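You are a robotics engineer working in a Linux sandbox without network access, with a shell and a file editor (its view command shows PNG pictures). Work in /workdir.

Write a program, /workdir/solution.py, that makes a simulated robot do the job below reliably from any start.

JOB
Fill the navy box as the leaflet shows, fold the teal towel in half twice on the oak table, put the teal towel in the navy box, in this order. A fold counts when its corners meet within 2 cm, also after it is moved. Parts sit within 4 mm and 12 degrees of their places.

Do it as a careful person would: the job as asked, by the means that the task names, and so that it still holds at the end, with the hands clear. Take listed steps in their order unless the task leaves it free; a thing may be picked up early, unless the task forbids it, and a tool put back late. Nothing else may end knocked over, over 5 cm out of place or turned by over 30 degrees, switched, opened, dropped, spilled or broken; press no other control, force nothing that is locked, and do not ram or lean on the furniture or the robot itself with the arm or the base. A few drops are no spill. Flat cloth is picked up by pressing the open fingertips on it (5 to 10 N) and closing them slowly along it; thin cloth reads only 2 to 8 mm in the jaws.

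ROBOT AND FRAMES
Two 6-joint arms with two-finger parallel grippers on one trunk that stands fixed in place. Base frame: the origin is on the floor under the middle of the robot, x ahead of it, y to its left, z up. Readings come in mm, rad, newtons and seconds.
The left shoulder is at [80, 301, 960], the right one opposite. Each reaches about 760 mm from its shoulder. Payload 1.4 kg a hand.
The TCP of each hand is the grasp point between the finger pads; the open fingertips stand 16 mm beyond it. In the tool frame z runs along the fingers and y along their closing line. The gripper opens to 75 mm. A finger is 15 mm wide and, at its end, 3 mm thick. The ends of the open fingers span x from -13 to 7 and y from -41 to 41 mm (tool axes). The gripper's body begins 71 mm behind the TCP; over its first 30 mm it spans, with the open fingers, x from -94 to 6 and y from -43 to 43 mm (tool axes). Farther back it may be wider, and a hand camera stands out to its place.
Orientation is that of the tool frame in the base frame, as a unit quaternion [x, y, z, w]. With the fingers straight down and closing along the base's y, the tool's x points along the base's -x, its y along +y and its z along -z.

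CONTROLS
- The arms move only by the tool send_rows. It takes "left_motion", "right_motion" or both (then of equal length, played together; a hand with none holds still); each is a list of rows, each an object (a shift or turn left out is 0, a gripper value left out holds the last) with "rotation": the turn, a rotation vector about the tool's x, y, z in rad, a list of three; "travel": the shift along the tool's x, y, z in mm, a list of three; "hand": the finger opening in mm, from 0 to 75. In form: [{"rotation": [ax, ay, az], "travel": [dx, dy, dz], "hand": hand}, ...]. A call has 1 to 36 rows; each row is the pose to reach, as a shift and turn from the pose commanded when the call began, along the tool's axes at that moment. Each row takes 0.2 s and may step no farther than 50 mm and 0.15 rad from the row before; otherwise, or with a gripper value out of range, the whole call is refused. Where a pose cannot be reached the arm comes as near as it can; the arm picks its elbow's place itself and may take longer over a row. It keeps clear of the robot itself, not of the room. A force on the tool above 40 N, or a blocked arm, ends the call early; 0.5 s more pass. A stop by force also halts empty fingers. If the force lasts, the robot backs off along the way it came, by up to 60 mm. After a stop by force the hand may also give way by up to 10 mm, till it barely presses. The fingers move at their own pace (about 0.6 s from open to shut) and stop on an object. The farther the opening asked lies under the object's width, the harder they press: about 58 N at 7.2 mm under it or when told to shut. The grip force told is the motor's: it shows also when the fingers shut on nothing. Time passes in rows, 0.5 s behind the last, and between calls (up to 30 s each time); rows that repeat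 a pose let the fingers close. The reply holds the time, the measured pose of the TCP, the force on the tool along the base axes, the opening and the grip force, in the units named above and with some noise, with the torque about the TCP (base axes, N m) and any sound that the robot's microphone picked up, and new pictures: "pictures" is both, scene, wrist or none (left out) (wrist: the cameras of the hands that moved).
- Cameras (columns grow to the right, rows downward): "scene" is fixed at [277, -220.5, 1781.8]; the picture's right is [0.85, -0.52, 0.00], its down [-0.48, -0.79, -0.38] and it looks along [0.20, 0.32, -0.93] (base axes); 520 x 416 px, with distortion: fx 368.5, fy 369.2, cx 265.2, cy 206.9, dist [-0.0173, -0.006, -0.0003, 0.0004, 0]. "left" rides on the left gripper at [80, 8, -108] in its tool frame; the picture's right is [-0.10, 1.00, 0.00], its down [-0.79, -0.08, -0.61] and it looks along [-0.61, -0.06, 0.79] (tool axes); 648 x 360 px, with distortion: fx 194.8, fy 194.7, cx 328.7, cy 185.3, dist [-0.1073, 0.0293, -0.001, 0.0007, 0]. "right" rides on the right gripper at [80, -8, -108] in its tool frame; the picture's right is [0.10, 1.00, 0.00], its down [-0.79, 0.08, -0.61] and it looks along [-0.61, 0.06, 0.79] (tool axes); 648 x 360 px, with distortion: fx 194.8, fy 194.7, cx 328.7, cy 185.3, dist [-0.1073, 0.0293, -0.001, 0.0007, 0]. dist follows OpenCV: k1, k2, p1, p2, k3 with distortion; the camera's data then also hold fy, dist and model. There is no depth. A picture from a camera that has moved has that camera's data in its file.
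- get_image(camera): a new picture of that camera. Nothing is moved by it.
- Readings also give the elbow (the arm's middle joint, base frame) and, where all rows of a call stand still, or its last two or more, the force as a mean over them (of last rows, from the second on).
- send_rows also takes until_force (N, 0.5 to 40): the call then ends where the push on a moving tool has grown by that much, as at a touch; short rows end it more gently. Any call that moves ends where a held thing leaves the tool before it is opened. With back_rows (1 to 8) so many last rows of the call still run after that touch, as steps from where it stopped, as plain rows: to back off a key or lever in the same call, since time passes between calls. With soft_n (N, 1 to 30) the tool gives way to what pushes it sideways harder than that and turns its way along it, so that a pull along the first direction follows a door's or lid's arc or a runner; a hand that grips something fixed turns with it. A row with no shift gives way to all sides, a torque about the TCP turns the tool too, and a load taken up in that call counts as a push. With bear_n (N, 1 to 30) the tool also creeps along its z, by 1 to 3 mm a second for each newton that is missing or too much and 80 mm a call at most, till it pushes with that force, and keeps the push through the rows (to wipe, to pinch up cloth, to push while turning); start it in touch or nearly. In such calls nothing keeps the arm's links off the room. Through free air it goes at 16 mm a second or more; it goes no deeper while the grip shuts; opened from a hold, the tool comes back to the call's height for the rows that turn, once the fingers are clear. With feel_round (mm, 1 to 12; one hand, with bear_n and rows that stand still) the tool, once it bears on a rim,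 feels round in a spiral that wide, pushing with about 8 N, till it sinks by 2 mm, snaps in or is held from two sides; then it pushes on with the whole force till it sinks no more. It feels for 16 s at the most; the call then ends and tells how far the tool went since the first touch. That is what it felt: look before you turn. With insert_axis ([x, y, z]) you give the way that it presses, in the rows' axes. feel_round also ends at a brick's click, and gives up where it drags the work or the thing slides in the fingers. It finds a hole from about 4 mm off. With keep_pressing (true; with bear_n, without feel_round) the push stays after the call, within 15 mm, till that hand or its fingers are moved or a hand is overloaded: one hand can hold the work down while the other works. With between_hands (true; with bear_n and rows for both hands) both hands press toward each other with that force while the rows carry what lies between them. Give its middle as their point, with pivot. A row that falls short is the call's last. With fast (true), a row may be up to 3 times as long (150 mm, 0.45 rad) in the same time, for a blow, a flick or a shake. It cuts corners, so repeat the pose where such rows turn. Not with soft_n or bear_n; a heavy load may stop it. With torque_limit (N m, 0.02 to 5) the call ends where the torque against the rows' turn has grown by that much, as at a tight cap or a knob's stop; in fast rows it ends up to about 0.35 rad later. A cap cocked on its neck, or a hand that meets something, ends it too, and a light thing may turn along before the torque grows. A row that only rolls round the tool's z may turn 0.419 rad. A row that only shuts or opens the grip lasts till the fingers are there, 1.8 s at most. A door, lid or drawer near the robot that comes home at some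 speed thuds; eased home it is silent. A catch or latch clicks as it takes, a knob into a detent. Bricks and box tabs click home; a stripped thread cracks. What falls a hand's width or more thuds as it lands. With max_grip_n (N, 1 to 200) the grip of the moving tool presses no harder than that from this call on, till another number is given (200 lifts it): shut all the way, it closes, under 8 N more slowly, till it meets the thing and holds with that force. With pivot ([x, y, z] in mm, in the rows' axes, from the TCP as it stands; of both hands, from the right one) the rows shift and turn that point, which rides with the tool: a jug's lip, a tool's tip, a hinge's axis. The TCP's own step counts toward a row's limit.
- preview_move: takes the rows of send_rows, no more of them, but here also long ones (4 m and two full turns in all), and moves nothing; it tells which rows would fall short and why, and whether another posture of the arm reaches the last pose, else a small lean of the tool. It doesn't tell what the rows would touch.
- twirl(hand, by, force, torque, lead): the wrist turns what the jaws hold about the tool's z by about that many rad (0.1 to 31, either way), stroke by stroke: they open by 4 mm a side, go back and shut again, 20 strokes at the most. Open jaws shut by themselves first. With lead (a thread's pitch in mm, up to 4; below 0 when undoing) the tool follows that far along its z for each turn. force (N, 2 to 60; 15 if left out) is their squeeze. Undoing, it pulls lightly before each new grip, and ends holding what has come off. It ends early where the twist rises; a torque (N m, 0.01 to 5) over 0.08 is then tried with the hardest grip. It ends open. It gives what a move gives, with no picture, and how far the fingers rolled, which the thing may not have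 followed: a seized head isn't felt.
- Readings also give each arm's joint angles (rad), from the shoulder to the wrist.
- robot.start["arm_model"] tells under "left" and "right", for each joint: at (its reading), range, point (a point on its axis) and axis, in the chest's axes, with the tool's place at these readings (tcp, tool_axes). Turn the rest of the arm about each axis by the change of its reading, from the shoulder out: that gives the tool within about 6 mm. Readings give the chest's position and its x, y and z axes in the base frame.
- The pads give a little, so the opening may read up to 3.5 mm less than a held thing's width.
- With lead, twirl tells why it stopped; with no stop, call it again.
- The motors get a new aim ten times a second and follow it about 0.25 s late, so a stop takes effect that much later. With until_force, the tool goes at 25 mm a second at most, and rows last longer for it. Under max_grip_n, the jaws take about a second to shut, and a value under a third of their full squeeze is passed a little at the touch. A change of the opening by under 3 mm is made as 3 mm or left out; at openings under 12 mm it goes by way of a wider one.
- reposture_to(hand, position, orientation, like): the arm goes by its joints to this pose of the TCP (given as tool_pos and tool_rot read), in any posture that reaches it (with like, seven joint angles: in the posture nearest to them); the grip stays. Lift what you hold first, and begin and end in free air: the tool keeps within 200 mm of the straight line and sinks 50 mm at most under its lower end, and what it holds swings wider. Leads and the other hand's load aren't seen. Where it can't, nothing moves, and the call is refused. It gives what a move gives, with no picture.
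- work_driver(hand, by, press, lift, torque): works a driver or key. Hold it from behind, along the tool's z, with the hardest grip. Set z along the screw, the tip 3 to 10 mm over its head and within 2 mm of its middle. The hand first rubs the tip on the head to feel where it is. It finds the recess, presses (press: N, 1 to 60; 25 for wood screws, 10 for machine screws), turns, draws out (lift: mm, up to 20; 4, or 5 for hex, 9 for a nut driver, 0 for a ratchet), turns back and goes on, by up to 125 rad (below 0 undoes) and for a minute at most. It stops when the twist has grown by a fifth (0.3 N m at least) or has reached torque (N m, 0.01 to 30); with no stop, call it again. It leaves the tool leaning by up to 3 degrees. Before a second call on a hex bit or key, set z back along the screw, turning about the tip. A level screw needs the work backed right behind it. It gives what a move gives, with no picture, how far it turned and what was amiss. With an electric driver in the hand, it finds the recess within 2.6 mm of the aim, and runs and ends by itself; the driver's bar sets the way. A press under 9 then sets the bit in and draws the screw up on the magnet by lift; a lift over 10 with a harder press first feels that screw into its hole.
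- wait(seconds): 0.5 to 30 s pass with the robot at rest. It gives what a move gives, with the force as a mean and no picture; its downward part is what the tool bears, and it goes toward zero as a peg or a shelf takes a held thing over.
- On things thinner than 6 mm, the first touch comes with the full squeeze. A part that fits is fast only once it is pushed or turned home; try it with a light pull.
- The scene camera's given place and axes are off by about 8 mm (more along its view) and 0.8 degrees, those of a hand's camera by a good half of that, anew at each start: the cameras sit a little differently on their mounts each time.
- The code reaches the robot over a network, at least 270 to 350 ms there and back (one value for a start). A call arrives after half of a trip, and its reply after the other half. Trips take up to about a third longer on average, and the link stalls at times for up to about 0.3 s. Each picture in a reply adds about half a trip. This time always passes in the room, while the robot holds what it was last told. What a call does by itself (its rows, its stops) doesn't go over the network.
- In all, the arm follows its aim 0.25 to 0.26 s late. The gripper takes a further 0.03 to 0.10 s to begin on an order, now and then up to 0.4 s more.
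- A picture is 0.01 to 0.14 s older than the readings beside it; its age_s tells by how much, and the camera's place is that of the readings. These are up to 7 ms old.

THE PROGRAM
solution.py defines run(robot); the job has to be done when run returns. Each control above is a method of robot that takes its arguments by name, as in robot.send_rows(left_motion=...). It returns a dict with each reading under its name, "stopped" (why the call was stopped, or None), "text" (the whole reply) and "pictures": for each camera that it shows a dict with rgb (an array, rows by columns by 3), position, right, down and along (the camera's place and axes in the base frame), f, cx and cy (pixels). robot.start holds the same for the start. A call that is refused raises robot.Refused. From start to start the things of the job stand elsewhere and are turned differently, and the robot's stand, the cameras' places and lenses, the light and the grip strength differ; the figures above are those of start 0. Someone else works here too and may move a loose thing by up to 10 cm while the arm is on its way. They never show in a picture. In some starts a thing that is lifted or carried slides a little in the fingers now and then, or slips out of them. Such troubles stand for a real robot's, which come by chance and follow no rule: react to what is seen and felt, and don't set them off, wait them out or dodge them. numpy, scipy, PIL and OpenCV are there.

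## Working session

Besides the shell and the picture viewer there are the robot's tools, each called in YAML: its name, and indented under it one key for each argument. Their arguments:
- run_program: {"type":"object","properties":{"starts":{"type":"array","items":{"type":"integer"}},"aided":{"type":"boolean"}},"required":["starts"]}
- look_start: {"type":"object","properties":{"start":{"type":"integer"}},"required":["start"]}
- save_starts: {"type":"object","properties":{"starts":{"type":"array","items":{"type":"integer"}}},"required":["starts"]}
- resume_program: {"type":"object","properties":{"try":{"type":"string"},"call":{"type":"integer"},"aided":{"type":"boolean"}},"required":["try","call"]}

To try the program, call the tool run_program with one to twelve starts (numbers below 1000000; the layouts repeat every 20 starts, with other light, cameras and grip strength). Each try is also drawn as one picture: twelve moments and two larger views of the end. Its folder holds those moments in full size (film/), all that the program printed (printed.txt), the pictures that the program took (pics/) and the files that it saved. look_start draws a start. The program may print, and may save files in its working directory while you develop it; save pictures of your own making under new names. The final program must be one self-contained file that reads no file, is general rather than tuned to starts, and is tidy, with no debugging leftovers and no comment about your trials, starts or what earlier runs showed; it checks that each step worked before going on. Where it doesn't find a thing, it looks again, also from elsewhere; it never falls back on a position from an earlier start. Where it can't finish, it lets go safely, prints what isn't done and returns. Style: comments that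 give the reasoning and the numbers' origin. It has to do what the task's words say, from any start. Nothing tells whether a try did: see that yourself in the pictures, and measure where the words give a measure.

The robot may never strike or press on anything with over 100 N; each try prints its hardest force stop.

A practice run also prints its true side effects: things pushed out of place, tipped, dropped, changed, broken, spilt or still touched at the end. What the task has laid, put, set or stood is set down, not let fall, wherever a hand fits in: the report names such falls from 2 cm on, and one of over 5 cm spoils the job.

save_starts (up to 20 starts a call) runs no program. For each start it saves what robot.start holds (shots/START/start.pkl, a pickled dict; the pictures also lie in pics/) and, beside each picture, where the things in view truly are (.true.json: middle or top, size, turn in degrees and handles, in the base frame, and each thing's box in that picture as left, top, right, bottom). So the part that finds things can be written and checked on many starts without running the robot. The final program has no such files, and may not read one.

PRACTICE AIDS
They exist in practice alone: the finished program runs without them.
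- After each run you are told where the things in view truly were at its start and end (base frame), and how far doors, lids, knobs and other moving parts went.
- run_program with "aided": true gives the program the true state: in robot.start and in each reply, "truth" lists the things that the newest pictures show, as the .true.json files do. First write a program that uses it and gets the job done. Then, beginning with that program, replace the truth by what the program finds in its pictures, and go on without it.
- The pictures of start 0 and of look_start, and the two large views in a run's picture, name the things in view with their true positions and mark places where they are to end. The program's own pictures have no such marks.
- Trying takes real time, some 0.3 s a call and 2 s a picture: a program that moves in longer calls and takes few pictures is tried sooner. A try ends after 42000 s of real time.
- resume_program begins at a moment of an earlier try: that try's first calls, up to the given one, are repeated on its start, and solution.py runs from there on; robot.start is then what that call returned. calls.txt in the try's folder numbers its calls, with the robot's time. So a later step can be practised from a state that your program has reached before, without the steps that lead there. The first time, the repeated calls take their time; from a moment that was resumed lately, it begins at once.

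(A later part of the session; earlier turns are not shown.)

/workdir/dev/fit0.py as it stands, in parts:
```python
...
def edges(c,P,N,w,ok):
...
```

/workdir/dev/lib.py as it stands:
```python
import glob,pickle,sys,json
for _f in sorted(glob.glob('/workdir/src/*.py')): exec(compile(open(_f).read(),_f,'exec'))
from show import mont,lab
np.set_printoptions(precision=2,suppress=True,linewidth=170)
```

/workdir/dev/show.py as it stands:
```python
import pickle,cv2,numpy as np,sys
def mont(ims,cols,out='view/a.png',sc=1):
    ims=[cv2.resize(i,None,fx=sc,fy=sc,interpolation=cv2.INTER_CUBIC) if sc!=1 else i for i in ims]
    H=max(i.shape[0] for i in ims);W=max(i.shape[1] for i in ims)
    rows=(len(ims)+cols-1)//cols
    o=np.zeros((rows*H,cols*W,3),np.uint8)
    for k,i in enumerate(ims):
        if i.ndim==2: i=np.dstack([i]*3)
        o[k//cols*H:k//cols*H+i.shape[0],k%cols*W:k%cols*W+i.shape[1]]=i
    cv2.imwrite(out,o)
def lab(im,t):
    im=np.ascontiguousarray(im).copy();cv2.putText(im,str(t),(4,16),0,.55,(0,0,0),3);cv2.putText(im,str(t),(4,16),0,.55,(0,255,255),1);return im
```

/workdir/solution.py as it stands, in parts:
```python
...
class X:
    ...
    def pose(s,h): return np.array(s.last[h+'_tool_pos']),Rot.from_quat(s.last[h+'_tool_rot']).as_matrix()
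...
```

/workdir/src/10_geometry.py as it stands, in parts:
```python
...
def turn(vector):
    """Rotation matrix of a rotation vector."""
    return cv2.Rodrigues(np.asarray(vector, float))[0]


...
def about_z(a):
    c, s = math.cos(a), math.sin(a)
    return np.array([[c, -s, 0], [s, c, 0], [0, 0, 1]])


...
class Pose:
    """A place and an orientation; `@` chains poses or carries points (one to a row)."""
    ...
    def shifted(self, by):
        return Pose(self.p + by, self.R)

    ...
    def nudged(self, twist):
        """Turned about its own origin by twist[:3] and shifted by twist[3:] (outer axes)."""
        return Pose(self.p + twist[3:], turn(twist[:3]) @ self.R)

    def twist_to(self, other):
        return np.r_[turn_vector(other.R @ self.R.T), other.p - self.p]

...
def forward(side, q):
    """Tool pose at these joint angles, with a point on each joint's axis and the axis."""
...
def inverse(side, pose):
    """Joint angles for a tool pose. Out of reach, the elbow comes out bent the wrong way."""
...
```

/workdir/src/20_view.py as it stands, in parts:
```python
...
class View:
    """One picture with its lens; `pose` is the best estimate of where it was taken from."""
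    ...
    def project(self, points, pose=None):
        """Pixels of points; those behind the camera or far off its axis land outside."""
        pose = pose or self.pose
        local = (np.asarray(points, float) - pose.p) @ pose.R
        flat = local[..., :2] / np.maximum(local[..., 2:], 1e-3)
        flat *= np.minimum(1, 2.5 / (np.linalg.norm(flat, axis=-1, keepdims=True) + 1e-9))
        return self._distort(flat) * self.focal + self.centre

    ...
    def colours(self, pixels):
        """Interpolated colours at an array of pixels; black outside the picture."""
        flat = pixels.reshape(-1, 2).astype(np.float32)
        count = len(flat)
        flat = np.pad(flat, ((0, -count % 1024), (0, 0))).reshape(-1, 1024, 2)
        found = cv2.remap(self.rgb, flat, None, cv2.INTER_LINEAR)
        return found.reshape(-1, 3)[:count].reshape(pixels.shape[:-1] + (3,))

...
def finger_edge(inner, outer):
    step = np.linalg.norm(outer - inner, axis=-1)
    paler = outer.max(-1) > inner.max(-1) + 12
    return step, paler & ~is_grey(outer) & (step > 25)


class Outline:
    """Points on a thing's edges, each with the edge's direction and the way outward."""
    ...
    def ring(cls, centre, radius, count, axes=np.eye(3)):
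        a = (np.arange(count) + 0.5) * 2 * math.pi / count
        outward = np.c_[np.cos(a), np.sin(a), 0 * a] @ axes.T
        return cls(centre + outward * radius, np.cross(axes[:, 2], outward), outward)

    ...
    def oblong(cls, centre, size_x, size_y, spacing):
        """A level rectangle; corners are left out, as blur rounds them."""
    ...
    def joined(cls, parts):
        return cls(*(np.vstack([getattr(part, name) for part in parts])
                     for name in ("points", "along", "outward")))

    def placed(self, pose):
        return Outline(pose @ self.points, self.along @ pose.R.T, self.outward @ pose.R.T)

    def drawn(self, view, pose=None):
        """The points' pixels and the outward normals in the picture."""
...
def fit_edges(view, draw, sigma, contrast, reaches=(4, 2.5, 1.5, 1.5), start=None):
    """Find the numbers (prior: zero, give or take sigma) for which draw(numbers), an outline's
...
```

View /workdir/view/a.png

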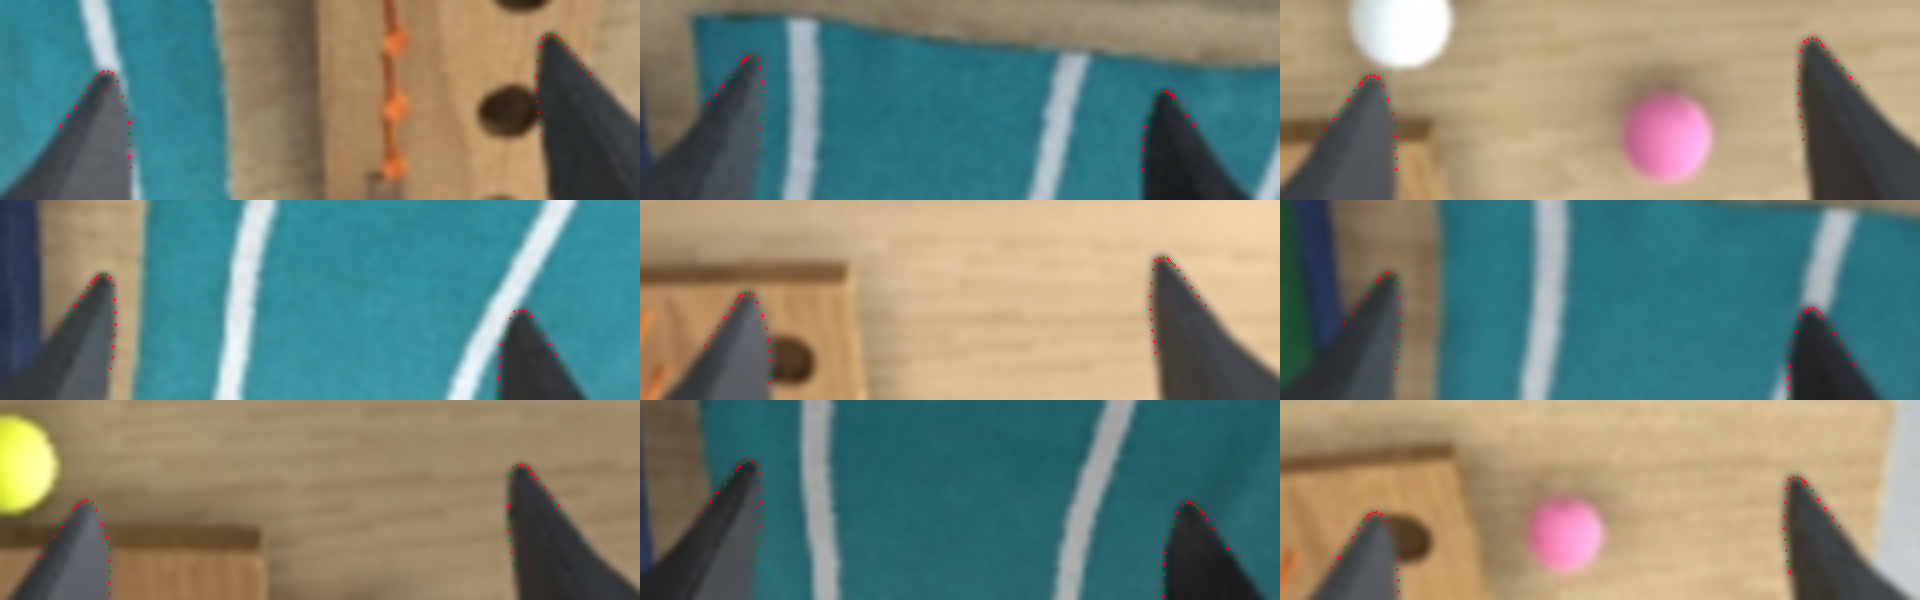

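```bash
cd /workdir
cat > src/25_things.py <<'E'


# ---------------------------------------------------------------- the things of the job

# Sizes are the things' own, measured on them; where each one stands is always found anew.
TABLE_Z = 740.0
BALL_R = 21.35  # a golf ball is 42.7 mm across
CUP_R = 18.0    # the round seats for the balls, in the insert and in the block
BALL_SEATED = math.sqrt(BALL_R ** 2 - CUP_R ** 2)  # a seated ball's middle over the rim

# The box's frame: origin on the table under its middle, x from the insert to the empty bay.
BOX_SIZE = np.array([330.0, 250.0, 34.0])
INSERT_TOP = 26.0
INSERT_END = -37.0
BAY_MIDDLE = np.array([61.0, 0.0, 6.0])
BAY_SIZE = np.array([196.0, 238.0])
# The leaflet: white on the left, yellow in the middle, pink on the right. Its steps are the
# balls, the tees, the pitch repairer (prongs down) and the ball marker.
BALL_CUPS = {"pink": np.array([-71.0, -75.0, INSERT_TOP]),
             "yellow": np.array([-71.0, 0.0, INSERT_TOP]),
             "white": np.array([-71.0, 75.0, INSERT_TOP])}
TEE_HOLES = [np.array([-130.0, y, INSERT_TOP]) for y in (103.0, 72.0, 41.0, 10.0)]
REPAIRER_SLOT = np.array([-130.0, -32.0, INSERT_TOP])
MARKER_SLOT = np.array([-130.0, -87.0, INSERT_TOP])
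INSERT_OUTLINE = Outline.joined(
    [Outline.ring(cup, CUP_R, 20) for cup in BALL_CUPS.values()]
    + [Outline.ring(hole, 2.5, 8) for hole in TEE_HOLES]
    + [Outline.oblong(REPAIRER_SLOT, 4.5, 22.5, 4), Outline.oblong(MARKER_SLOT, 4.5, 40.5, 4),
       Outline.line((INSERT_END, -110, INSERT_TOP), (INSERT_END, 110, INSERT_TOP), 20, (-1, 0, 0))])

# The block's frame: origin on the table under its middle, x from the tees to the marker.
BLOCK_SIZE = np.array([250.0, 145.0, 22.0])
BLOCK_TOP = BLOCK_SIZE[2]
BLOCK_CUPS = [np.array([x, 37.0, BLOCK_TOP]) for x in (-82.0, 0.0, 82.0)]
STOCK_TEES = [np.array([x, -37.0, BLOCK_TOP]) for x in (-107.0, -71.5, -35.5, 0.0)]
STOCK_REPAIRER = np.array([48.0, -37.0, BLOCK_TOP])
STOCK_MARKER = np.array([98.0, -37.0, BLOCK_TOP])
BLOCK_OUTLINE = Outline.joined([Outline.ring(cup, CUP_R, 28) for cup in BLOCK_CUPS])

# One fingertip's edge as the hand's camera sees it: tool axes, y from the finger's pad.
FINGER_EDGE = np.array([[-11.8, 0.1, 8.8], [-4.6, 0.1, 16.8], [5.1, 0.2, 16.2], [6.1, 1.6, 16.0],
                        [5.9, 2.8, 15.4], [6.1, 3.2, 12.2], [5.9, 5.9, -1.6]])
FINGERTIP = np.array([0.0, 0.0, 16.0])


def finger_outline(opening, sign):
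    corners = (FINGER_EDGE + [0, opening / 2, 0]) * [1, sign, 1]
    outward = np.array([(0, -1, 0), (0, -1, 0), (1, -1, 0), (1, 1, 0), (0, 1, 0), (0, 1, 0)])
    return Outline.joined([Outline.line(*piece) for piece in zip(
        corners[:-1], corners[1:], (5, 3, 2, 2, 3, 5), outward * [1, sign, 1])])
E
cat > src/30_survey.py <<'E'


# ---------------------------------------------------------------- self-calibration

class Landmark:
    """A thing with holes of known size, from which a camera can tell where it is."""

    def __init__(self, outline, contrast, pose, sigma):
        self.outline, self.contrast = outline, contrast
        self.guess = self.pose = pose
        self.sigma = np.array(sigma, float)


def grid(reach, step):
    """Level offsets on a square grid."""
    line = np.arange(-reach, reach + 1e-6, step)
    return np.stack(np.meshgrid(line, line, [0.0], indexing="ij"), -1).reshape(-1, 3)


def best_shift(view, outline, contrast, reach, swing):
    """The level shift and turn (a pose) that lays an outline best on the picture's edges."""
    middle = outline.points.mean(0)
    shifts = grid(reach, 2.0)[:, None] + middle
    best = (-1.0, None)
    for angle in np.arange(-swing, swing + 1e-6, 0.035):
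        turned = outline.placed(Pose(-about_z(angle) @ middle, about_z(angle)))
        inner, outer = (view.colours(view.project(turned.points + turned.outward * gap + shifts))
                        for gap in (-2.5, 2.5))
        step, fitting = contrast(inner, outer)
        scores = (np.minimum(step / (outer.max(-1) + 1), 0.4) * fitting).sum(1)
        if scores.max() > best[0]:
            best = (scores.max(), Pose(shifts[scores.argmax(), 0] - about_z(angle) @ middle,
                                       about_z(angle)))
    return best[1]


class Survey:
    """Least-squares estimate of how arms and cameras depart from their readings.

    The readings come from the motors, so the true hand is off by degrees. Each arm gets an
    offset for every joint, a sag with the weight on it, a shift and lean of its foot and a
    turn of its camera. All sightings of the box and the block are solved together, which also
    brings the two arms and the scene camera into one frame."""

    ARM_SIGMA = np.r_[np.radians([1, 2, 2, 3, 3, 3]),  # joint offsets
                      np.radians([0.6, 0.6, 0.4]),     # sag of shoulder, elbow and wrist
                      np.radians([0.4, 0.4]), [20, 20, 20],  # the foot's lean and shift
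                      np.radians([0.35, 0.35, 0.35])]  # the camera's turn on its mount
    SCENE_SIGMA = np.r_[np.radians([0.6, 0.6, 0.6]), 8, 8, 8]
    PLAY = np.r_[np.radians([0.25, 0.25, 0.25]), 0.8, 0.8, 0.8]  # what no model explains

    def __init__(self):
        self.errors = {"left": np.zeros(17), "right": np.zeros(17), "scene": np.zeros(6)}
        self.mount = {"left": np.zeros(3), "right": np.zeros(3)}
        self.sightings = []

    @staticmethod
    def _sag(q):
        """How much of their full load shoulder, elbow and wrist bear: the links' level reach."""
        fore = q[1] + q[2] - math.pi / 2 - FOREARM_BEND
        hand = math.sin(q[1] + q[2] + q[3])
        return np.array([(math.sin(q[1]) + 0.7 * math.cos(fore) + 0.2 * hand) / 1.9,
                         (math.cos(fore) + 0.3 * hand) / 1.3, hand])

    def _joint_errors(self, side, q):
        errors = self.errors[side][:6].copy()
        errors[1:4] += self.errors[side][6:9] * self._sag(q)
        return errors

    def _foot(self, side):
        errors = self.errors[side]
        lean = turn([errors[9], errors[10], 0])
        return Pose(SHOULDER[side] - lean @ SHOULDER[side] + errors[11:14], lean)

    def tool(self, side, q):
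        """Where the tool truly is when its joints read q."""
        return self._foot(side) @ forward(side, q + self._joint_errors(side, q))[0]

    def joints_for(self, side, pose):
        """What the joints must read for the tool to be truly at this pose."""
        q = inverse(side, self._foot(side).inv() @ pose)
        return q - self._joint_errors(side, q - self.errors[side][:6])

    def camera_on_tool(self, view):
        """A hand's camera in its tool's frame. It is turned about the fingertips, as their
        place in the picture is known from the fingers' own outline."""
        R = turn(self.errors[view.name][14:])
        told = (view.read.inv() @ view.told).shifted(self.mount[view.name])
        return Pose(FINGERTIP - R @ FINGERTIP, R) @ told

    def place(self, view):
        """Give a picture the camera pose that the estimate holds for it."""
        if view.name == "scene":
            view.pose = view.told.nudged(self.errors["scene"])
        else:
            view.tool = self.tool(view.name, view.joints)
            view.pose = view.tool @ self.camera_on_tool(view)
        return view

    def _slopes(self, view):
        """How the camera turns and shifts with each error of its arm."""
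        if view.name == "scene":
            return np.eye(6)
        side, eye = view.name, view.pose.p
        foot = self._foot(side)
        _, points, axes = forward(side, view.joints + self._joint_errors(side, view.joints))
        axes = np.vstack([axes @ foot.R.T, np.eye(3)[:2], view.tool.R.T])
        points = np.vstack([foot @ points, [foot @ SHOULDER[side]] * 2, [view.tool @ FINGERTIP] * 3])
        turns = np.c_[axes, np.cross(axes, eye - points)]
        return np.vstack([turns[:6], turns[1:4] * self._sag(view.joints)[:, None], turns[6:8],
                          np.eye(6)[3:], turns[8:]]).T

    def _solve(self):
        marks = list({id(mark): mark for _, mark, _, _ in self.sightings}.values())
        at = {"left": 0, "right": 17, "scene": 34}
        at.update({id(mark): 40 + 6 * k for k, mark in enumerate(marks)})
        sigma = np.concatenate([self.ARM_SIGMA, self.ARM_SIGMA, self.SCENE_SIGMA]
                               + [mark.sigma for mark in marks])
        for _ in range(3):
            values = np.concatenate([self.errors[name] for name in ("left", "right", "scene")]
                                    + [mark.guess.twist_to(mark.pose) for mark in marks])
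            normal, pull = np.diag(sigma ** -2), -values / sigma ** 2
            for view, mark, seen, information in self.sightings:
                self.place(view)
                eye = mark.pose @ seen
                own = self._slopes(view)
                slopes = np.zeros((6, len(sigma)))
                slopes[:, at[view.name]:at[view.name] + own.shape[1]] = own
                k = at[id(mark)]
                slopes[:, k:k + 6] = -np.eye(6)
                slopes[3:, k:k + 3] = np.cross(eye.p - mark.pose.p, np.eye(3)).T
                gap = view.pose.twist_to(eye)
                weight = information / (1 + gap @ information @ gap / 60)  # outliers fade
                normal += slopes.T @ weight @ slopes
                pull += slopes.T @ weight @ gap
            change = np.linalg.solve(normal, pull)
            for name, errors in self.errors.items():
                errors += change[at[name]:at[name] + len(errors)]
            for mark in marks:
                mark.pose = mark.pose.nudged(change[at[id(mark)]:at[id(mark)] + 6])

    def sight(self, view, mark, reach=0.0, enough=40):
        """Find a landmark's edges in a picture, within `reach` of where it is thought to be,
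        and learn from them. The picture's pose is then exact relative to that landmark."""
        self.place(view)
        outline = mark.outline.placed(mark.pose)
        start, reaches = view.pose, (3, 2, 1.5)
        if reach:
            start = best_shift(view, outline, mark.contrast, reach, 0.14).inv() @ view.pose
            reaches = (6, 4, 3, 2, 1.5)
        known = sum(seen.name == view.name for seen, *_ in self.sightings) >= 3
        sigma = [0.012] * 3 + [5] * 3 if known or view.name == "scene" else [0.05] * 3 + [15] * 3
        fit = fit_edges(view, lambda twist: outline.drawn(view, start.nudged(twist)), sigma,
                        mark.contrast, reaches)
        if fit.used.sum() < enough:
            return False
        # Neighbouring edge points share their errors, so they count for less than their number.
        sharp = fit.information / 4
        loose = sharp + np.diag(self.PLAY ** -2)
        seen = mark.pose.inv() @ start.nudged(fit.values)
        self.sightings.append((view, mark, seen, sharp - sharp @ np.linalg.solve(loose, sharp)))
        self._solve()
        self.place(view)
        view.pose = view.pose.nudged(np.linalg.solve(loose, sharp @ view.pose.twist_to(mark.pose @ seen)))
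        if view.name != "scene":
            view.tool = view.pose @ self.camera_on_tool(view).inv()
        return True

    def sight_fingers(self, views):
        """Find where a camera truly sits on its hand from the open fingertips in its pictures."""
        found = []
        for view in views:
            told = view.read.inv() @ view.told
            fingers = [finger_outline(view.opening, sign) for sign in (1, -1)]
            both, seen = Outline.joined(fingers), []
            for finger in fingers:
                pixels, normals = finger.drawn(view, told)
                moved = pixels + grid(13, 1.0)[:, None, :2]
                step, fitting = finger_edge(view.colours(moved - normals * 1.2),
                                            view.colours(moved + normals * 1.2))
                seen.append(moved[(np.sqrt(step) * fitting).sum(1).argmax()])
            shift = least_squares(lambda by: (view.project(both.points, told.shifted(by))
                                              - np.vstack(seen)).ravel(), np.zeros(3)).x
            fit = fit_edges(view, lambda twist: both.drawn(view, told.nudged(twist)),
                            [0.007] * 3 + [8] * 3, finger_edge, (3, 2, 1.5), np.r_[0, 0, 0, shift])
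            if fit.used.reshape(2, -1).sum(1).min() >= 13:
                tips = told.nudged(fit.values).inv() @ FINGERTIP
                found.append(FINGERTIP - told @ tips)
        if found:
            self.mount[views[0].name] = np.median(found, 0)
        return len(found)
E
cat > dev/t_survey.py <<'E'
from lib import *
import time
def mk(r,h):
    v=View(h,r['pictures'][h])
    if h!='scene':
        v.read=Pose(r[h+'_tool_pos'],Rotation.from_quat(r[h+'_tool_rot']).as_matrix());v.joints=inverse(h,v.read);v.opening=r[h+'_gripper_width']
    return v
if __name__=='__main__':
  for run in sys.argv[1:]:
    L=pickle.load(open(f'runs/{run}/log.pkl','rb'))
    T={t['name']:t for t in L[1][2]['truth'] if 'centre' in t};b=T['navy box']['centre'];k=T['wooden stock block']
    S=Survey()
    for h in('left','right'):
        vs=[mk(r,h) for t,c,r in L if h in r['pictures'] and r[h+'_gripper_width']>70]
        print(h,len(vs),S.sight_fingers(vs),S.mount[h])
    box=Landmark(INSERT_OUTLINE,hole_in_insert,Pose([b[0],b[1],740]),[1e-4,1e-4,1e-4,.01,.01,.01])
    blk=Landmark(BLOCK_OUTLINE,hole_in_block,Pose([*k['centre'][:2],740],about_z(np.radians(k['yaw']+90))),[1e-4,1e-4,.05,10,10,.01])
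    v=mk(L[1][2],'scene');print('scene',S.sight(v,box,20),S.sight(v,blk,20),S.errors['scene'])
    for t,c,r in L:
        if t not in('R','L','LB'): continue
        h='right' if t=='R' else 'left';v=mk(r,h);pre=S.place(v).tool;t0=time.time()
        n=sum(s[0].name==h for s in S.sightings)
        ok=S.sight(v,blk if t=='L' else box,24 if n<3 else 8)
        post=S.tool(h,v.joints)
        f=lambda a:np.r_[np.degrees(a[:3]),a[3:]]
        if len(sys.argv)==2: print(t,ok,'innov',f(pre.twist_to(v.tool)),'res',f(post.twist_to(v.tool)),round(time.time()-t0,2))
    print(blk.pose.p,np.degrees(blk.pose.yaw),k['centre'],k['yaw']+90)
    for h in('left','right'): e=S.errors[h];print(h,np.degrees(e[:11]),e[11:14],np.degrees(e[14:]))
E
python3 dev/t_survey.py 003_start8; python3 dev/t_survey.py 003_start3 003_start12
```

```text
left 8 3 [ 1.06  2.23 -7.34]
right 5 1 [-1.98 -3.03 -4.88]
scene True False [-0.01  0.    0.    1.36 -5.52 -7.5 ]
R True innov [-0.2   4.78 -4.08  1.53 -1.54  2.3 ] res [-0.    0.02 -0.03 -0.01 -0.04 -0.01] 0.18
R True innov [-0.06  0.2   0.01  2.14 -0.15  0.13] res [-0.02 -0.02  0.01  0.24 -0.09  0.1 ] 0.18
R True innov [-0.16  0.36  0.07  0.03 -1.41 -1.05] res [-0.07  0.11  0.05 -0.15 -0.32 -0.53] 0.19
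R True innov [ 0.14 -0.15  0.17  1.48  2.11  0.16] res [ 0.07 -0.12  0.13  0.56  0.75  0.16] 0.03
R True innov [ 0.17 -0.01  0.16  0.67  1.13 -0.15] res [ 0.1  -0.03  0.14  0.37  0.62 -0.12] 0.03
R True innov [ 0.01 -0.16 -0.15  0.98 -1.19  0.39] res [-0.06 -0.09 -0.03  0.53 -0.58  0.16] 0.03
R True innov [ 0.06 -0.05 -0.    0.34  1.56 -0.11] res [ 0.09 -0.08 -0.05  0.22  0.85 -0.29] 0.04
R True innov [ 0.04 -0.06  0.18  0.22  0.63  0.02] res [ 0.03 -0.05  0.17  0.18  0.55  0.03] 0.04
R True innov [-0.11  0.09 -0.1  -0.32 -0.83 -0.09] res [-0.09  0.07 -0.08 -0.2  -0.63 -0.1 ] 0.04
R True innov [-0.03  0.15 -0.03 -0.46 -1.25 -0.17] res [-0.07  0.07  0.02 -0.25 -0.82 -0.14] 0.04
R True innov [-0.18 -0.07  0.09 -0.2  -1.36 -0.18] res [-0.16 -0.06  0.11 -0.1  -1.14 -0.2 ] 0.04
R True innov [-0.09  0.27 -0.1  -2.35 -0.78  0.04] res [-0.06  0.08 -0.1  -1.2  -0.62  0.2 ] 0.04
R False innov [0. 0. 0. 0. 0. 0.] res [0. 0. 0. 0. 0. 0.] 0.03
R True innov [ 0.07 -0.17  0.01  0.93  0.41  0.22] res [ 0.06 -0.16  0.03  0.76  0.32  0.17] 0.04
R True innov [-0.33 -0.01  0.05 -1.78  0.98  0.66] res [-0.15  0.01  0.06 -0.51  0.27  0.64] 0.04
R False innov [0. 0. 0. 0. 0. 0.] res [0. 0. 0. 0. 0. 0.] 0.03
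L True innov [-0.15 -1.49 -0.57 -6.39  2.97  4.54] res [-0.   -0.01 -0.   -0.   -0.    0.01] 0.11
L True innov [-0.23 -0.38  0.04 -0.38 -0.01 -1.56] res [-0.05  0.01  0.02 -0.06 -0.15 -0.12] 0.12
L True innov [ 1.06  0.23  0.12  0.01 -1.58  0.41] res [-0.01  0.01  0.16  0.24 -0.07 -0.  ] 0.11
L True innov [ 0.24  0.12 -1.1   0.77  3.32  0.15] res [ 0.21  0.01  0.11  0.38  0.99 -0.19] 0.03
L False innov [0. 0. 0. 0. 0. 0.] res [0. 0. 0. 0. 0. 0.] 0.02
L True innov [-0.1  -0.01  0.2  -1.6   0.24 -0.28] res [ 0.08  0.1  -0.08 -0.94  0.35 -0.23] 0.04
L True innov [-0.5   0.24  0.35  0.76 -2.95 -0.26] res [-0.31  0.05 -0.24  0.51 -1.42 -0.61] 0.04
L True innov [-0.91  0.24 -0.3   0.67 -0.79 -0.64] res [-0.31  0.12 -0.16  0.35 -1.07 -0.71] 0.04
L True innov [ 0.    0.22  0.19 -0.15  0.29 -1.66] res [-0.01  0.16  0.1   0.14  0.34 -1.16] 0.04
L False innov [0. 0. 0. 0. 0. 0.] res [0. 0. 0. 0. 0. 0.] 0.02
L True innov [-0.1  -0.32 -0.09  0.51 -0.09  1.34] res [-0.04 -0.22 -0.05  0.19 -0.29  0.63] 0.04
L True innov [ 0.34 -0.47 -0.09  0.46 -1.75  2.16] res [ 0.11 -0.25 -0.27  0.05 -0.2   0.85] 0.04
LB True innov [ 1.21 -0.03 -0.35  6.84 -1.2  -5.9 ] res [ 0.25  0.02 -0.04 -0.02  0.29 -0.65] 0.05
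LB True innov [ 0.69  0.23  0.21  1.73 -0.95 -3.44] res [ 0.27  0.13  0.11  0.26  0.25 -1.01] 0.05
LB True innov [ 0.35  0.09 -0.02 -0.95  0.22 -2.42] res [ 0.16  0.07 -0.   -0.28  0.08 -0.82] 0.05
[431.02 377.66 740.  ] 0.08263033181572957 [421.0, 379.0, 751.0] 0.0
left [ 0.06 -0.77  0.3  -0.26 -0.17 -1.03  0.69  0.26  0.35  0.53 -1.22] [ 1.04  0.19 -3.68] [-0.24  0.04  0.04]
right [ 0.06  0.18  0.93  4.26  0.55 -4.15  0.05  0.31  0.56 -0.24 -0.39] [26.46 -4.71  0.81] [ 0.22 -0.05 -0.09]
left 8 3 [ 2.47  0.43 -1.51]
right 5 3 [ 1.8  -1.82  2.47]
scene True True [-0.   -0.02 -0.01  8.   -5.31  3.79]
[463.97 371.03 740.  ] -1.7712561623744316 [457.0, 370.0, 751.0] -2.0
left [ 0.3  -0.66 -0.09  0.7  -0.34  2.66  0.78  0.36  0.44  0.58 -1.03] [ 1.71  3.39 -2.66] [-0.12  0.34  0.1 ]
right [ 0.37  0.24  0.57  2.41 -1.45 -1.33  0.06  0.29  0.5   0.08 -0.29] [16.93  0.85  2.65] [-0.15 -0.31  0.02]
left 8 5 [-1.68 -2.9   1.31]
right 5 2 [-0.85  5.34  0.65]
scene True True [-0.    0.    0.01 -7.19 -6.98 10.1 ]
[426.68 410.73 740.  ] -3.945913508865426 [418.0, 413.0, 751.0] -5.0
left [ 0.66 -0.51  0.08  2.61 -2.03 -3.91  0.4   0.29  0.33  0.53 -0.67] [11.76  0.17 -2.72] [-0.07 -0.24  0.13]
right [ 0.05 -0.09  0.6  -2.17  0.01 -1.16  0.25  0.24  0.43 -0.09 -0.22] [-2.55 -1.12  4.64] [ 0.21 -0.07  0.01]
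```

```bash
cd /workdir && ls && wc -l src/* dev/*
```

```text
dev
pics
runs
shots
solution.py
src
start0
view
      11 src/00_head.py
     144 src/10_geometry.py
     205 src/20_view.py
      50 src/25_things.py
     191 src/30_survey.py
   46900 dev/A.pkl
      33 dev/base0.py
      26 dev/cam0.py
      12 dev/col.py
      90 dev/fit0.py
      37 dev/fit1.py
      33 dev/fit2.py
      14 dev/fr.py
      20 dev/kin0.py
       7 dev/leaf.py
       4 dev/lib.py
      13 dev/mont.py
      12 dev/show.py
      18 dev/summ.py
      28 dev/t_survey.py
      11 dev/tips0.py
      62 dev/tips1.py
   47921 total
```

```bash
cd /workdir && cat src/00_head.py src/10_geometry.py src/20_view.py
```

```text
"""Fill the golf gift box as its leaflet shows, fold the towel twice and lay it in the box.

Lengths are in mm and angles in rad, in the robot's base frame.
"""
import math

import cv2
import numpy as np
from scipy import ndimage
from scipy.optimize import least_squares
from scipy.spatial.transform import Rotation


# ---------------------------------------------------------------- geometry

UP = np.array([0.0, 0.0, 1.0])


def unit(v):
    return np.asarray(v, float) / max(np.linalg.norm(v), 1e-9)


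def norm(v):
    return float(np.linalg.norm(v))


def turn(vector):
    """Rotation matrix of a rotation vector."""
    return cv2.Rodrigues(np.asarray(vector, float))[0]


def turn_vector(R):
    return Rotation.from_matrix(R).as_rotvec()


def about_x(a):
    c, s = math.cos(a), math.sin(a)
    return np.array([[1, 0, 0], [0, c, -s], [0, s, c]])


def about_y(a):
    c, s = math.cos(a), math.sin(a)
    return np.array([[c, 0, s], [0, 1, 0], [-s, 0, c]])


def about_z(a):
    c, s = math.cos(a), math.sin(a)
    return np.array([[c, -s, 0], [s, c, 0], [0, 0, 1]])


def wrapped(a):
    return (a + math.pi) % (2 * math.pi) - math.pi


class Pose:
    """A place and an orientation; `@` chains poses or carries points (one to a row)."""

    def __init__(self, p=(0, 0, 0), R=None):
        self.p = np.array(p, float)
        self.R = np.eye(3) if R is None else np.array(R, float)

    def __matmul__(self, other):
        if isinstance(other, Pose):
            return Pose(self.R @ other.p + self.p, self.R @ other.R)
        return np.asarray(other, float) @ self.R.T + self.p

    def inv(self):
        return Pose(-self.R.T @ self.p, self.R.T)

    def shifted(self, by):
        return Pose(self.p + by, self.R)

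    def raised(self, by):
        return self.shifted(UP * by)

    def at_height(self, z):
        return self.raised(z - self.p[2])

    def nudged(self, twist):
        """Turned about its own origin by twist[:3] and shifted by twist[3:] (outer axes)."""
        return Pose(self.p + twist[3:], turn(twist[:3]) @ self.R)

    def twist_to(self, other):
        return np.r_[turn_vector(other.R @ self.R.T), other.p - self.p]

    def blend(self, other, share):
        return self.nudged(self.twist_to(other) * share)

    @property
    def yaw(self):
        return math.atan2(self.R[1, 0], self.R[0, 0])


FINGERS_DOWN = np.diag([-1.0, 1.0, -1.0])


def hand_axes(heading, lean=0.0):
    """Tool axes with the camera looking along `heading` and the fingers leaning that way.

    The closing line stays level, so both fingertips are equally high."""
    return about_z(heading) @ about_y(-lean) @ FINGERS_DOWN


# ---------------------------------------------------------------- kinematics

# Link lengths and joint ranges are those of robot.start["arm_model"], with the joints
# counted as yaw, shoulder, elbow, wrist pitch, wrist yaw and roll.
SHOULDER = {"left": np.array([60.0, 300.0, 960.0]), "right": np.array([60.0, -300.0, 960.0])}
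UPPER_ARM = 264.0
FOREARM = math.hypot(245.0, 60.0)
FOREARM_BEND = math.atan2(60.0, 245.0)
WRIST = 74.0
WRIST_TO_TCP = np.array([44.0, 0.0, 166.3])
# The elbow's lower end keeps it 0.3 rad short of straight, where it still has some stiffness.
JOINT_LOW = np.array([-2.55, -1.53, FOREARM_BEND + 0.3, -1.53, -1.53, -2.05])
JOINT_HIGH = np.array([2.55, 2.05, 3.05, 1.53, 1.53, 2.05])


def forward(side, q):
    """Tool pose at these joint angles, with a point on each joint's axis and the axis."""
    R0 = about_z(q[0])
    R1 = R0 @ about_y(q[1])
    R2 = R1 @ about_y(q[2] - math.pi / 2)
    R3 = R2 @ about_y(q[3] - math.pi / 2)
    R4 = R3 @ about_x(q[4])
    R = R4 @ about_z(q[5]) @ FINGERS_DOWN
    shoulder = SHOULDER[side] + R0[:, 0] * 20
    elbow = shoulder + R1[:, 2] * UPPER_ARM
    pitch = elbow + R2 @ [245.0, 0.0, 60.0]
    wrist = pitch - R3[:, 2] * WRIST
    points = np.array([SHOULDER[side], shoulder, elbow, pitch, wrist, wrist])
    axes = np.array([UP, R0[:, 1], R0[:, 1], R0[:, 1], R3[:, 0], R4[:, 2]])
    return Pose(wrist + R @ WRIST_TO_TCP, R), points, axes


def inverse(side, pose):
    """Joint angles for a tool pose. Out of reach, the elbow comes out bent the wrong way."""
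    wrist = pose.p - pose.R @ WRIST_TO_TCP - SHOULDER[side]
    yaw = math.atan2(wrist[1], wrist[0])
    M = about_z(-yaw) @ pose.R @ FINGERS_DOWN
    pitch = math.atan2(M[0, 2], M[2, 2])
    out = math.hypot(wrist[0], wrist[1]) + WRIST * math.sin(pitch) - 20
    up = wrist[2] + WRIST * math.cos(pitch)
    cosine = (out ** 2 + up ** 2 - UPPER_ARM ** 2 - FOREARM ** 2) / (2 * UPPER_ARM * FOREARM)
    bend = math.acos(max(cosine, -1.0)) if cosine <= 1 else -math.sqrt(2 * (cosine - 1))
    shoulder = math.atan2(out, up) - math.atan2(FOREARM * math.sin(bend),
                                                UPPER_ARM + FOREARM * math.cos(bend))
    elbow = bend + FOREARM_BEND
    return np.array([yaw, shoulder, elbow, pitch + math.pi - shoulder - elbow,
                     math.asin(np.clip(-M[1, 2], -1, 1)), math.atan2(M[1, 0], M[1, 1])])


def joint_slack(q):
    """How far (rad) the tightest joint is from its end; below zero the pose is out of reach."""
    return float(min((q - JOINT_LOW).min(), (JOINT_HIGH - q).min()))


# ---------------------------------------------------------------- pictures

class View:
    """One picture with its lens; `pose` is the best estimate of where it was taken from."""

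    def __init__(self, name, picture):
        self.name = name
        self.rgb = cv2.GaussianBlur(picture["rgb"].astype(np.float32), (0, 0), 0.6)
        axes = np.array([picture["right"], picture["down"], picture["along"]], float).T
        self.told = Pose(picture["position"], Rotation.from_matrix(axes).as_matrix())
        self.pose = self.told
        self.focal = np.array([picture["f"], picture.get("fy", picture["f"])], float)
        self.centre = np.array([picture["cx"], picture["cy"]], float)
        self.lens = np.array(picture.get("dist", np.zeros(5)), float)
        self.size = np.array(self.rgb.shape[1::-1])
        # For a hand's camera: the tool as read and as estimated, its joints and its opening.
        self.read = self.tool = self.joints = self.opening = None

    def _distort(self, n):
        k1, k2, p1, p2, k3 = self.lens
        x, y = n[..., 0], n[..., 1]
        r = x * x + y * y
        gain = 1 + r * (k1 + r * (k2 + r * k3))
        return np.stack([x * gain + 2 * p1 * x * y + p2 * (r + 2 * x * x),
                         y * gain + 2 * p2 * x * y + p1 * (r + 2 * y * y)], -1)

    def project(self, points, pose=None):
        """Pixels of points; those behind the camera or far off its axis land outside."""
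        pose = pose or self.pose
        local = (np.asarray(points, float) - pose.p) @ pose.R
        flat = local[..., :2] / np.maximum(local[..., 2:], 1e-3)
        flat *= np.minimum(1, 2.5 / (np.linalg.norm(flat, axis=-1, keepdims=True) + 1e-9))
        return self._distort(flat) * self.focal + self.centre

    def rays(self, pixels):
        seen = (np.asarray(pixels, float) - self.centre) / self.focal
        flat = seen.copy()
        for _ in range(25):
            flat += 0.6 * (seen - self._distort(flat))
        rays = np.concatenate([flat, np.ones(flat.shape[:-1] + (1,))], -1) @ self.pose.R.T
        return rays / np.linalg.norm(rays, axis=-1, keepdims=True)

    def on_level(self, pixels, z):
        """Where the pixels' rays meet the level plane at height z."""
        rays = self.rays(pixels)
        return self.pose.p + rays * (z - self.pose.p[2]) / np.minimum(rays[..., 2:], -1e-3)

    def inside(self, pixels, border=2):
        return ((pixels >= border) & (pixels <= self.size - 1 - border)).all(-1)

    def colours(self, pixels):
        """Interpolated colours at an array of pixels; black outside the picture."""
        flat = pixels.reshape(-1, 2).astype(np.float32)
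        count = len(flat)
        flat = np.pad(flat, ((0, -count % 1024), (0, 0))).reshape(-1, 1024, 2)
        found = cv2.remap(self.rgb, flat, None, cv2.INTER_LINEAR)
        return found.reshape(-1, 3)[:count].reshape(pixels.shape[:-1] + (3,))

    def scale(self, point):
        """Pixels to a millimetre at this point."""
        return self.focal[0] / norm(point - self.pose.p)


# Colours are told by the ratios of their channels, which the light's brightness leaves alone.
# The bounds are wide enough for the cameras' colour casts.

def channels(rgb):
    return rgb[..., 0], rgb[..., 1], rgb[..., 2]


def is_green(rgb):
    r, g, b = channels(rgb)
    return (g > 1.35 * r) & (g > 1.15 * b) & (g > 22)


def is_wood(rgb):
    r, g, b = channels(rgb)
    return (r > 1.05 * g) & (r < 1.6 * g) & (g > 1.1 * b) & (g > 45)


def is_grey(rgb):
    return rgb.max(-1) - rgb.min(-1) < 0.2 * rgb.max(-1) + 6


# A contrast rates the colours just inside and just outside a supposed edge. It gives the
# strength of the step and whether these colours can belong to that edge at all.

def hole_in_insert(inner, outer):
    step = outer[..., 1] - inner[..., 1]
    return step, is_green(outer) & (step > 0.12 * outer[..., 1])


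def hole_in_block(inner, outer):
    step = outer[..., 0] - inner[..., 0]
    return step, is_wood(outer) & (step > 0.12 * outer[..., 0]) & (inner[..., 0] > inner[..., 2])


def finger_edge(inner, outer):
    step = np.linalg.norm(outer - inner, axis=-1)
    paler = outer.max(-1) > inner.max(-1) + 12
    return step, paler & ~is_grey(outer) & (step > 25)


class Outline:
    """Points on a thing's edges, each with the edge's direction and the way outward."""

    def __init__(self, points, along, outward):
        self.points, self.along, self.outward = points, along, outward

    @classmethod
    def ring(cls, centre, radius, count, axes=np.eye(3)):
        a = (np.arange(count) + 0.5) * 2 * math.pi / count
        outward = np.c_[np.cos(a), np.sin(a), 0 * a] @ axes.T
        return cls(centre + outward * radius, np.cross(axes[:, 2], outward), outward)

    @classmethod
    def line(cls, start, end, count, outward):
        start, end = np.array(start, float), np.array(end, float)
        share = (np.arange(count)[:, None] + 0.5) / count
        return cls(start + share * (end - start), np.tile(unit(end - start), (count, 1)),
                   np.tile(np.array(outward, float), (count, 1)))

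    @classmethod
    def oblong(cls, centre, size_x, size_y, spacing):
        """A level rectangle; corners are left out, as blur rounds them."""
        sides = []
        for out, run, half, length in (((1, 0, 0), (0, 1, 0), size_x / 2, size_y),
                                       ((0, 1, 0), (1, 0, 0), size_y / 2, size_x)):
            reach = np.array(run) * max(length / 2 - 2, 1)
            for outward in (np.array(out), -np.array(out)):
                middle = centre + outward * half
                count = max(2, int(length / spacing))
                sides.append(cls.line(middle - reach, middle + reach, count, outward))
        return cls.joined(sides)

    @classmethod
    def joined(cls, parts):
        return cls(*(np.vstack([getattr(part, name) for part in parts])
                     for name in ("points", "along", "outward")))

    def placed(self, pose):
        return Outline(pose @ self.points, self.along @ pose.R.T, self.outward @ pose.R.T)

    def drawn(self, view, pose=None):
        """The points' pixels and the outward normals in the picture."""
        pixels = view.project(self.points, pose)
        run = view.project(self.points + self.along * 0.2, pose) - pixels
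        out = view.project(self.points + self.outward * 0.2, pose) - pixels
        normals = run[:, ::-1] * [1, -1] / (np.linalg.norm(run, axis=1, keepdims=True) + 1e-9)
        return pixels, normals * np.where((normals * out).sum(1) < 0, -1, 1)[:, None]


def find_edges(view, pixels, normals, reach, contrast):
    """Seek each edge within `reach` pixels along its normal: (pixels found, which count)."""
    fine = 0.25
    steps = np.arange(-reach - 1.25, reach + 1.26, fine)
    colours = view.colours(pixels[:, None] + normals[:, None] * steps[None, :, None])
    strength, fitting = contrast(colours[:, :-10], colours[:, 10:])
    rows = np.arange(len(pixels))
    best = np.clip(np.where(fitting, strength, -1).argmax(1), 1, strength.shape[1] - 2)
    before, peak, after = (strength[rows, best + k] for k in (-1, 0, 1))
    shift = 0.5 * (before - after) / np.minimum(before - 2 * peak + after, -1e-6)
    found = pixels + normals * (steps[best + 5] + np.clip(shift, -1, 1) * fine)[:, None]
    good = fitting[rows, best] & (peak >= before) & (peak >= after) & view.inside(found, 4)
    return found, good


def edge_support(view, pixels, normals, contrast, gap=2.0):
    """Share of an outline's points at which the picture shows the edge (last axis but one)."""
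    _, fitting = contrast(view.colours(pixels - normals * gap), view.colours(pixels + normals * gap))
    return (fitting & view.inside(pixels, 4)).mean(-1)


class Fit:
    """Result of fitting numbers to edges: the numbers, their information, the edges used."""

    def __init__(self, values, information, used):
        self.values, self.information, self.used = values, information, used


EDGE_NOISE = 0.35  # px, scatter of one edge point


def fit_edges(view, draw, sigma, contrast, reaches=(4, 2.5, 1.5, 1.5), start=None):
    """Find the numbers (prior: zero, give or take sigma) for which draw(numbers), an outline's
    pixels and normals, lies on the picture's edges. Hidden stretches count as outliers."""
    sigma = np.asarray(sigma, float)
    values = np.zeros(len(sigma)) if start is None else np.array(start, float)
    for reach in reaches:
        pixels, normals = draw(values)
        found, good = find_edges(view, pixels, normals, reach, contrast)
        slopes = np.stack([((draw(values + step)[0] - pixels) * normals).sum(1) / step.max()
                           for step in np.diag(sigma * 0.01)], 1)
        gaps = ((found - pixels) * normals).sum(1)
        change = np.zeros(len(sigma))
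        for tolerance in np.geomspace(reach, 1.5 * EDGE_NOISE, 6):
            left = gaps - slopes @ change
            weights = good / (1 + (left / tolerance) ** 2) ** 2 / EDGE_NOISE ** 2
            information = slopes.T @ (slopes * weights[:, None])
            change = np.linalg.solve(information + np.diag(sigma ** -2),
                                     slopes.T @ (weights * gaps) - values / sigma ** 2)
        values = values + change
    return Fit(values, information, good & (np.abs(gaps - slopes @ change) < 2.5 * EDGE_NOISE))
```

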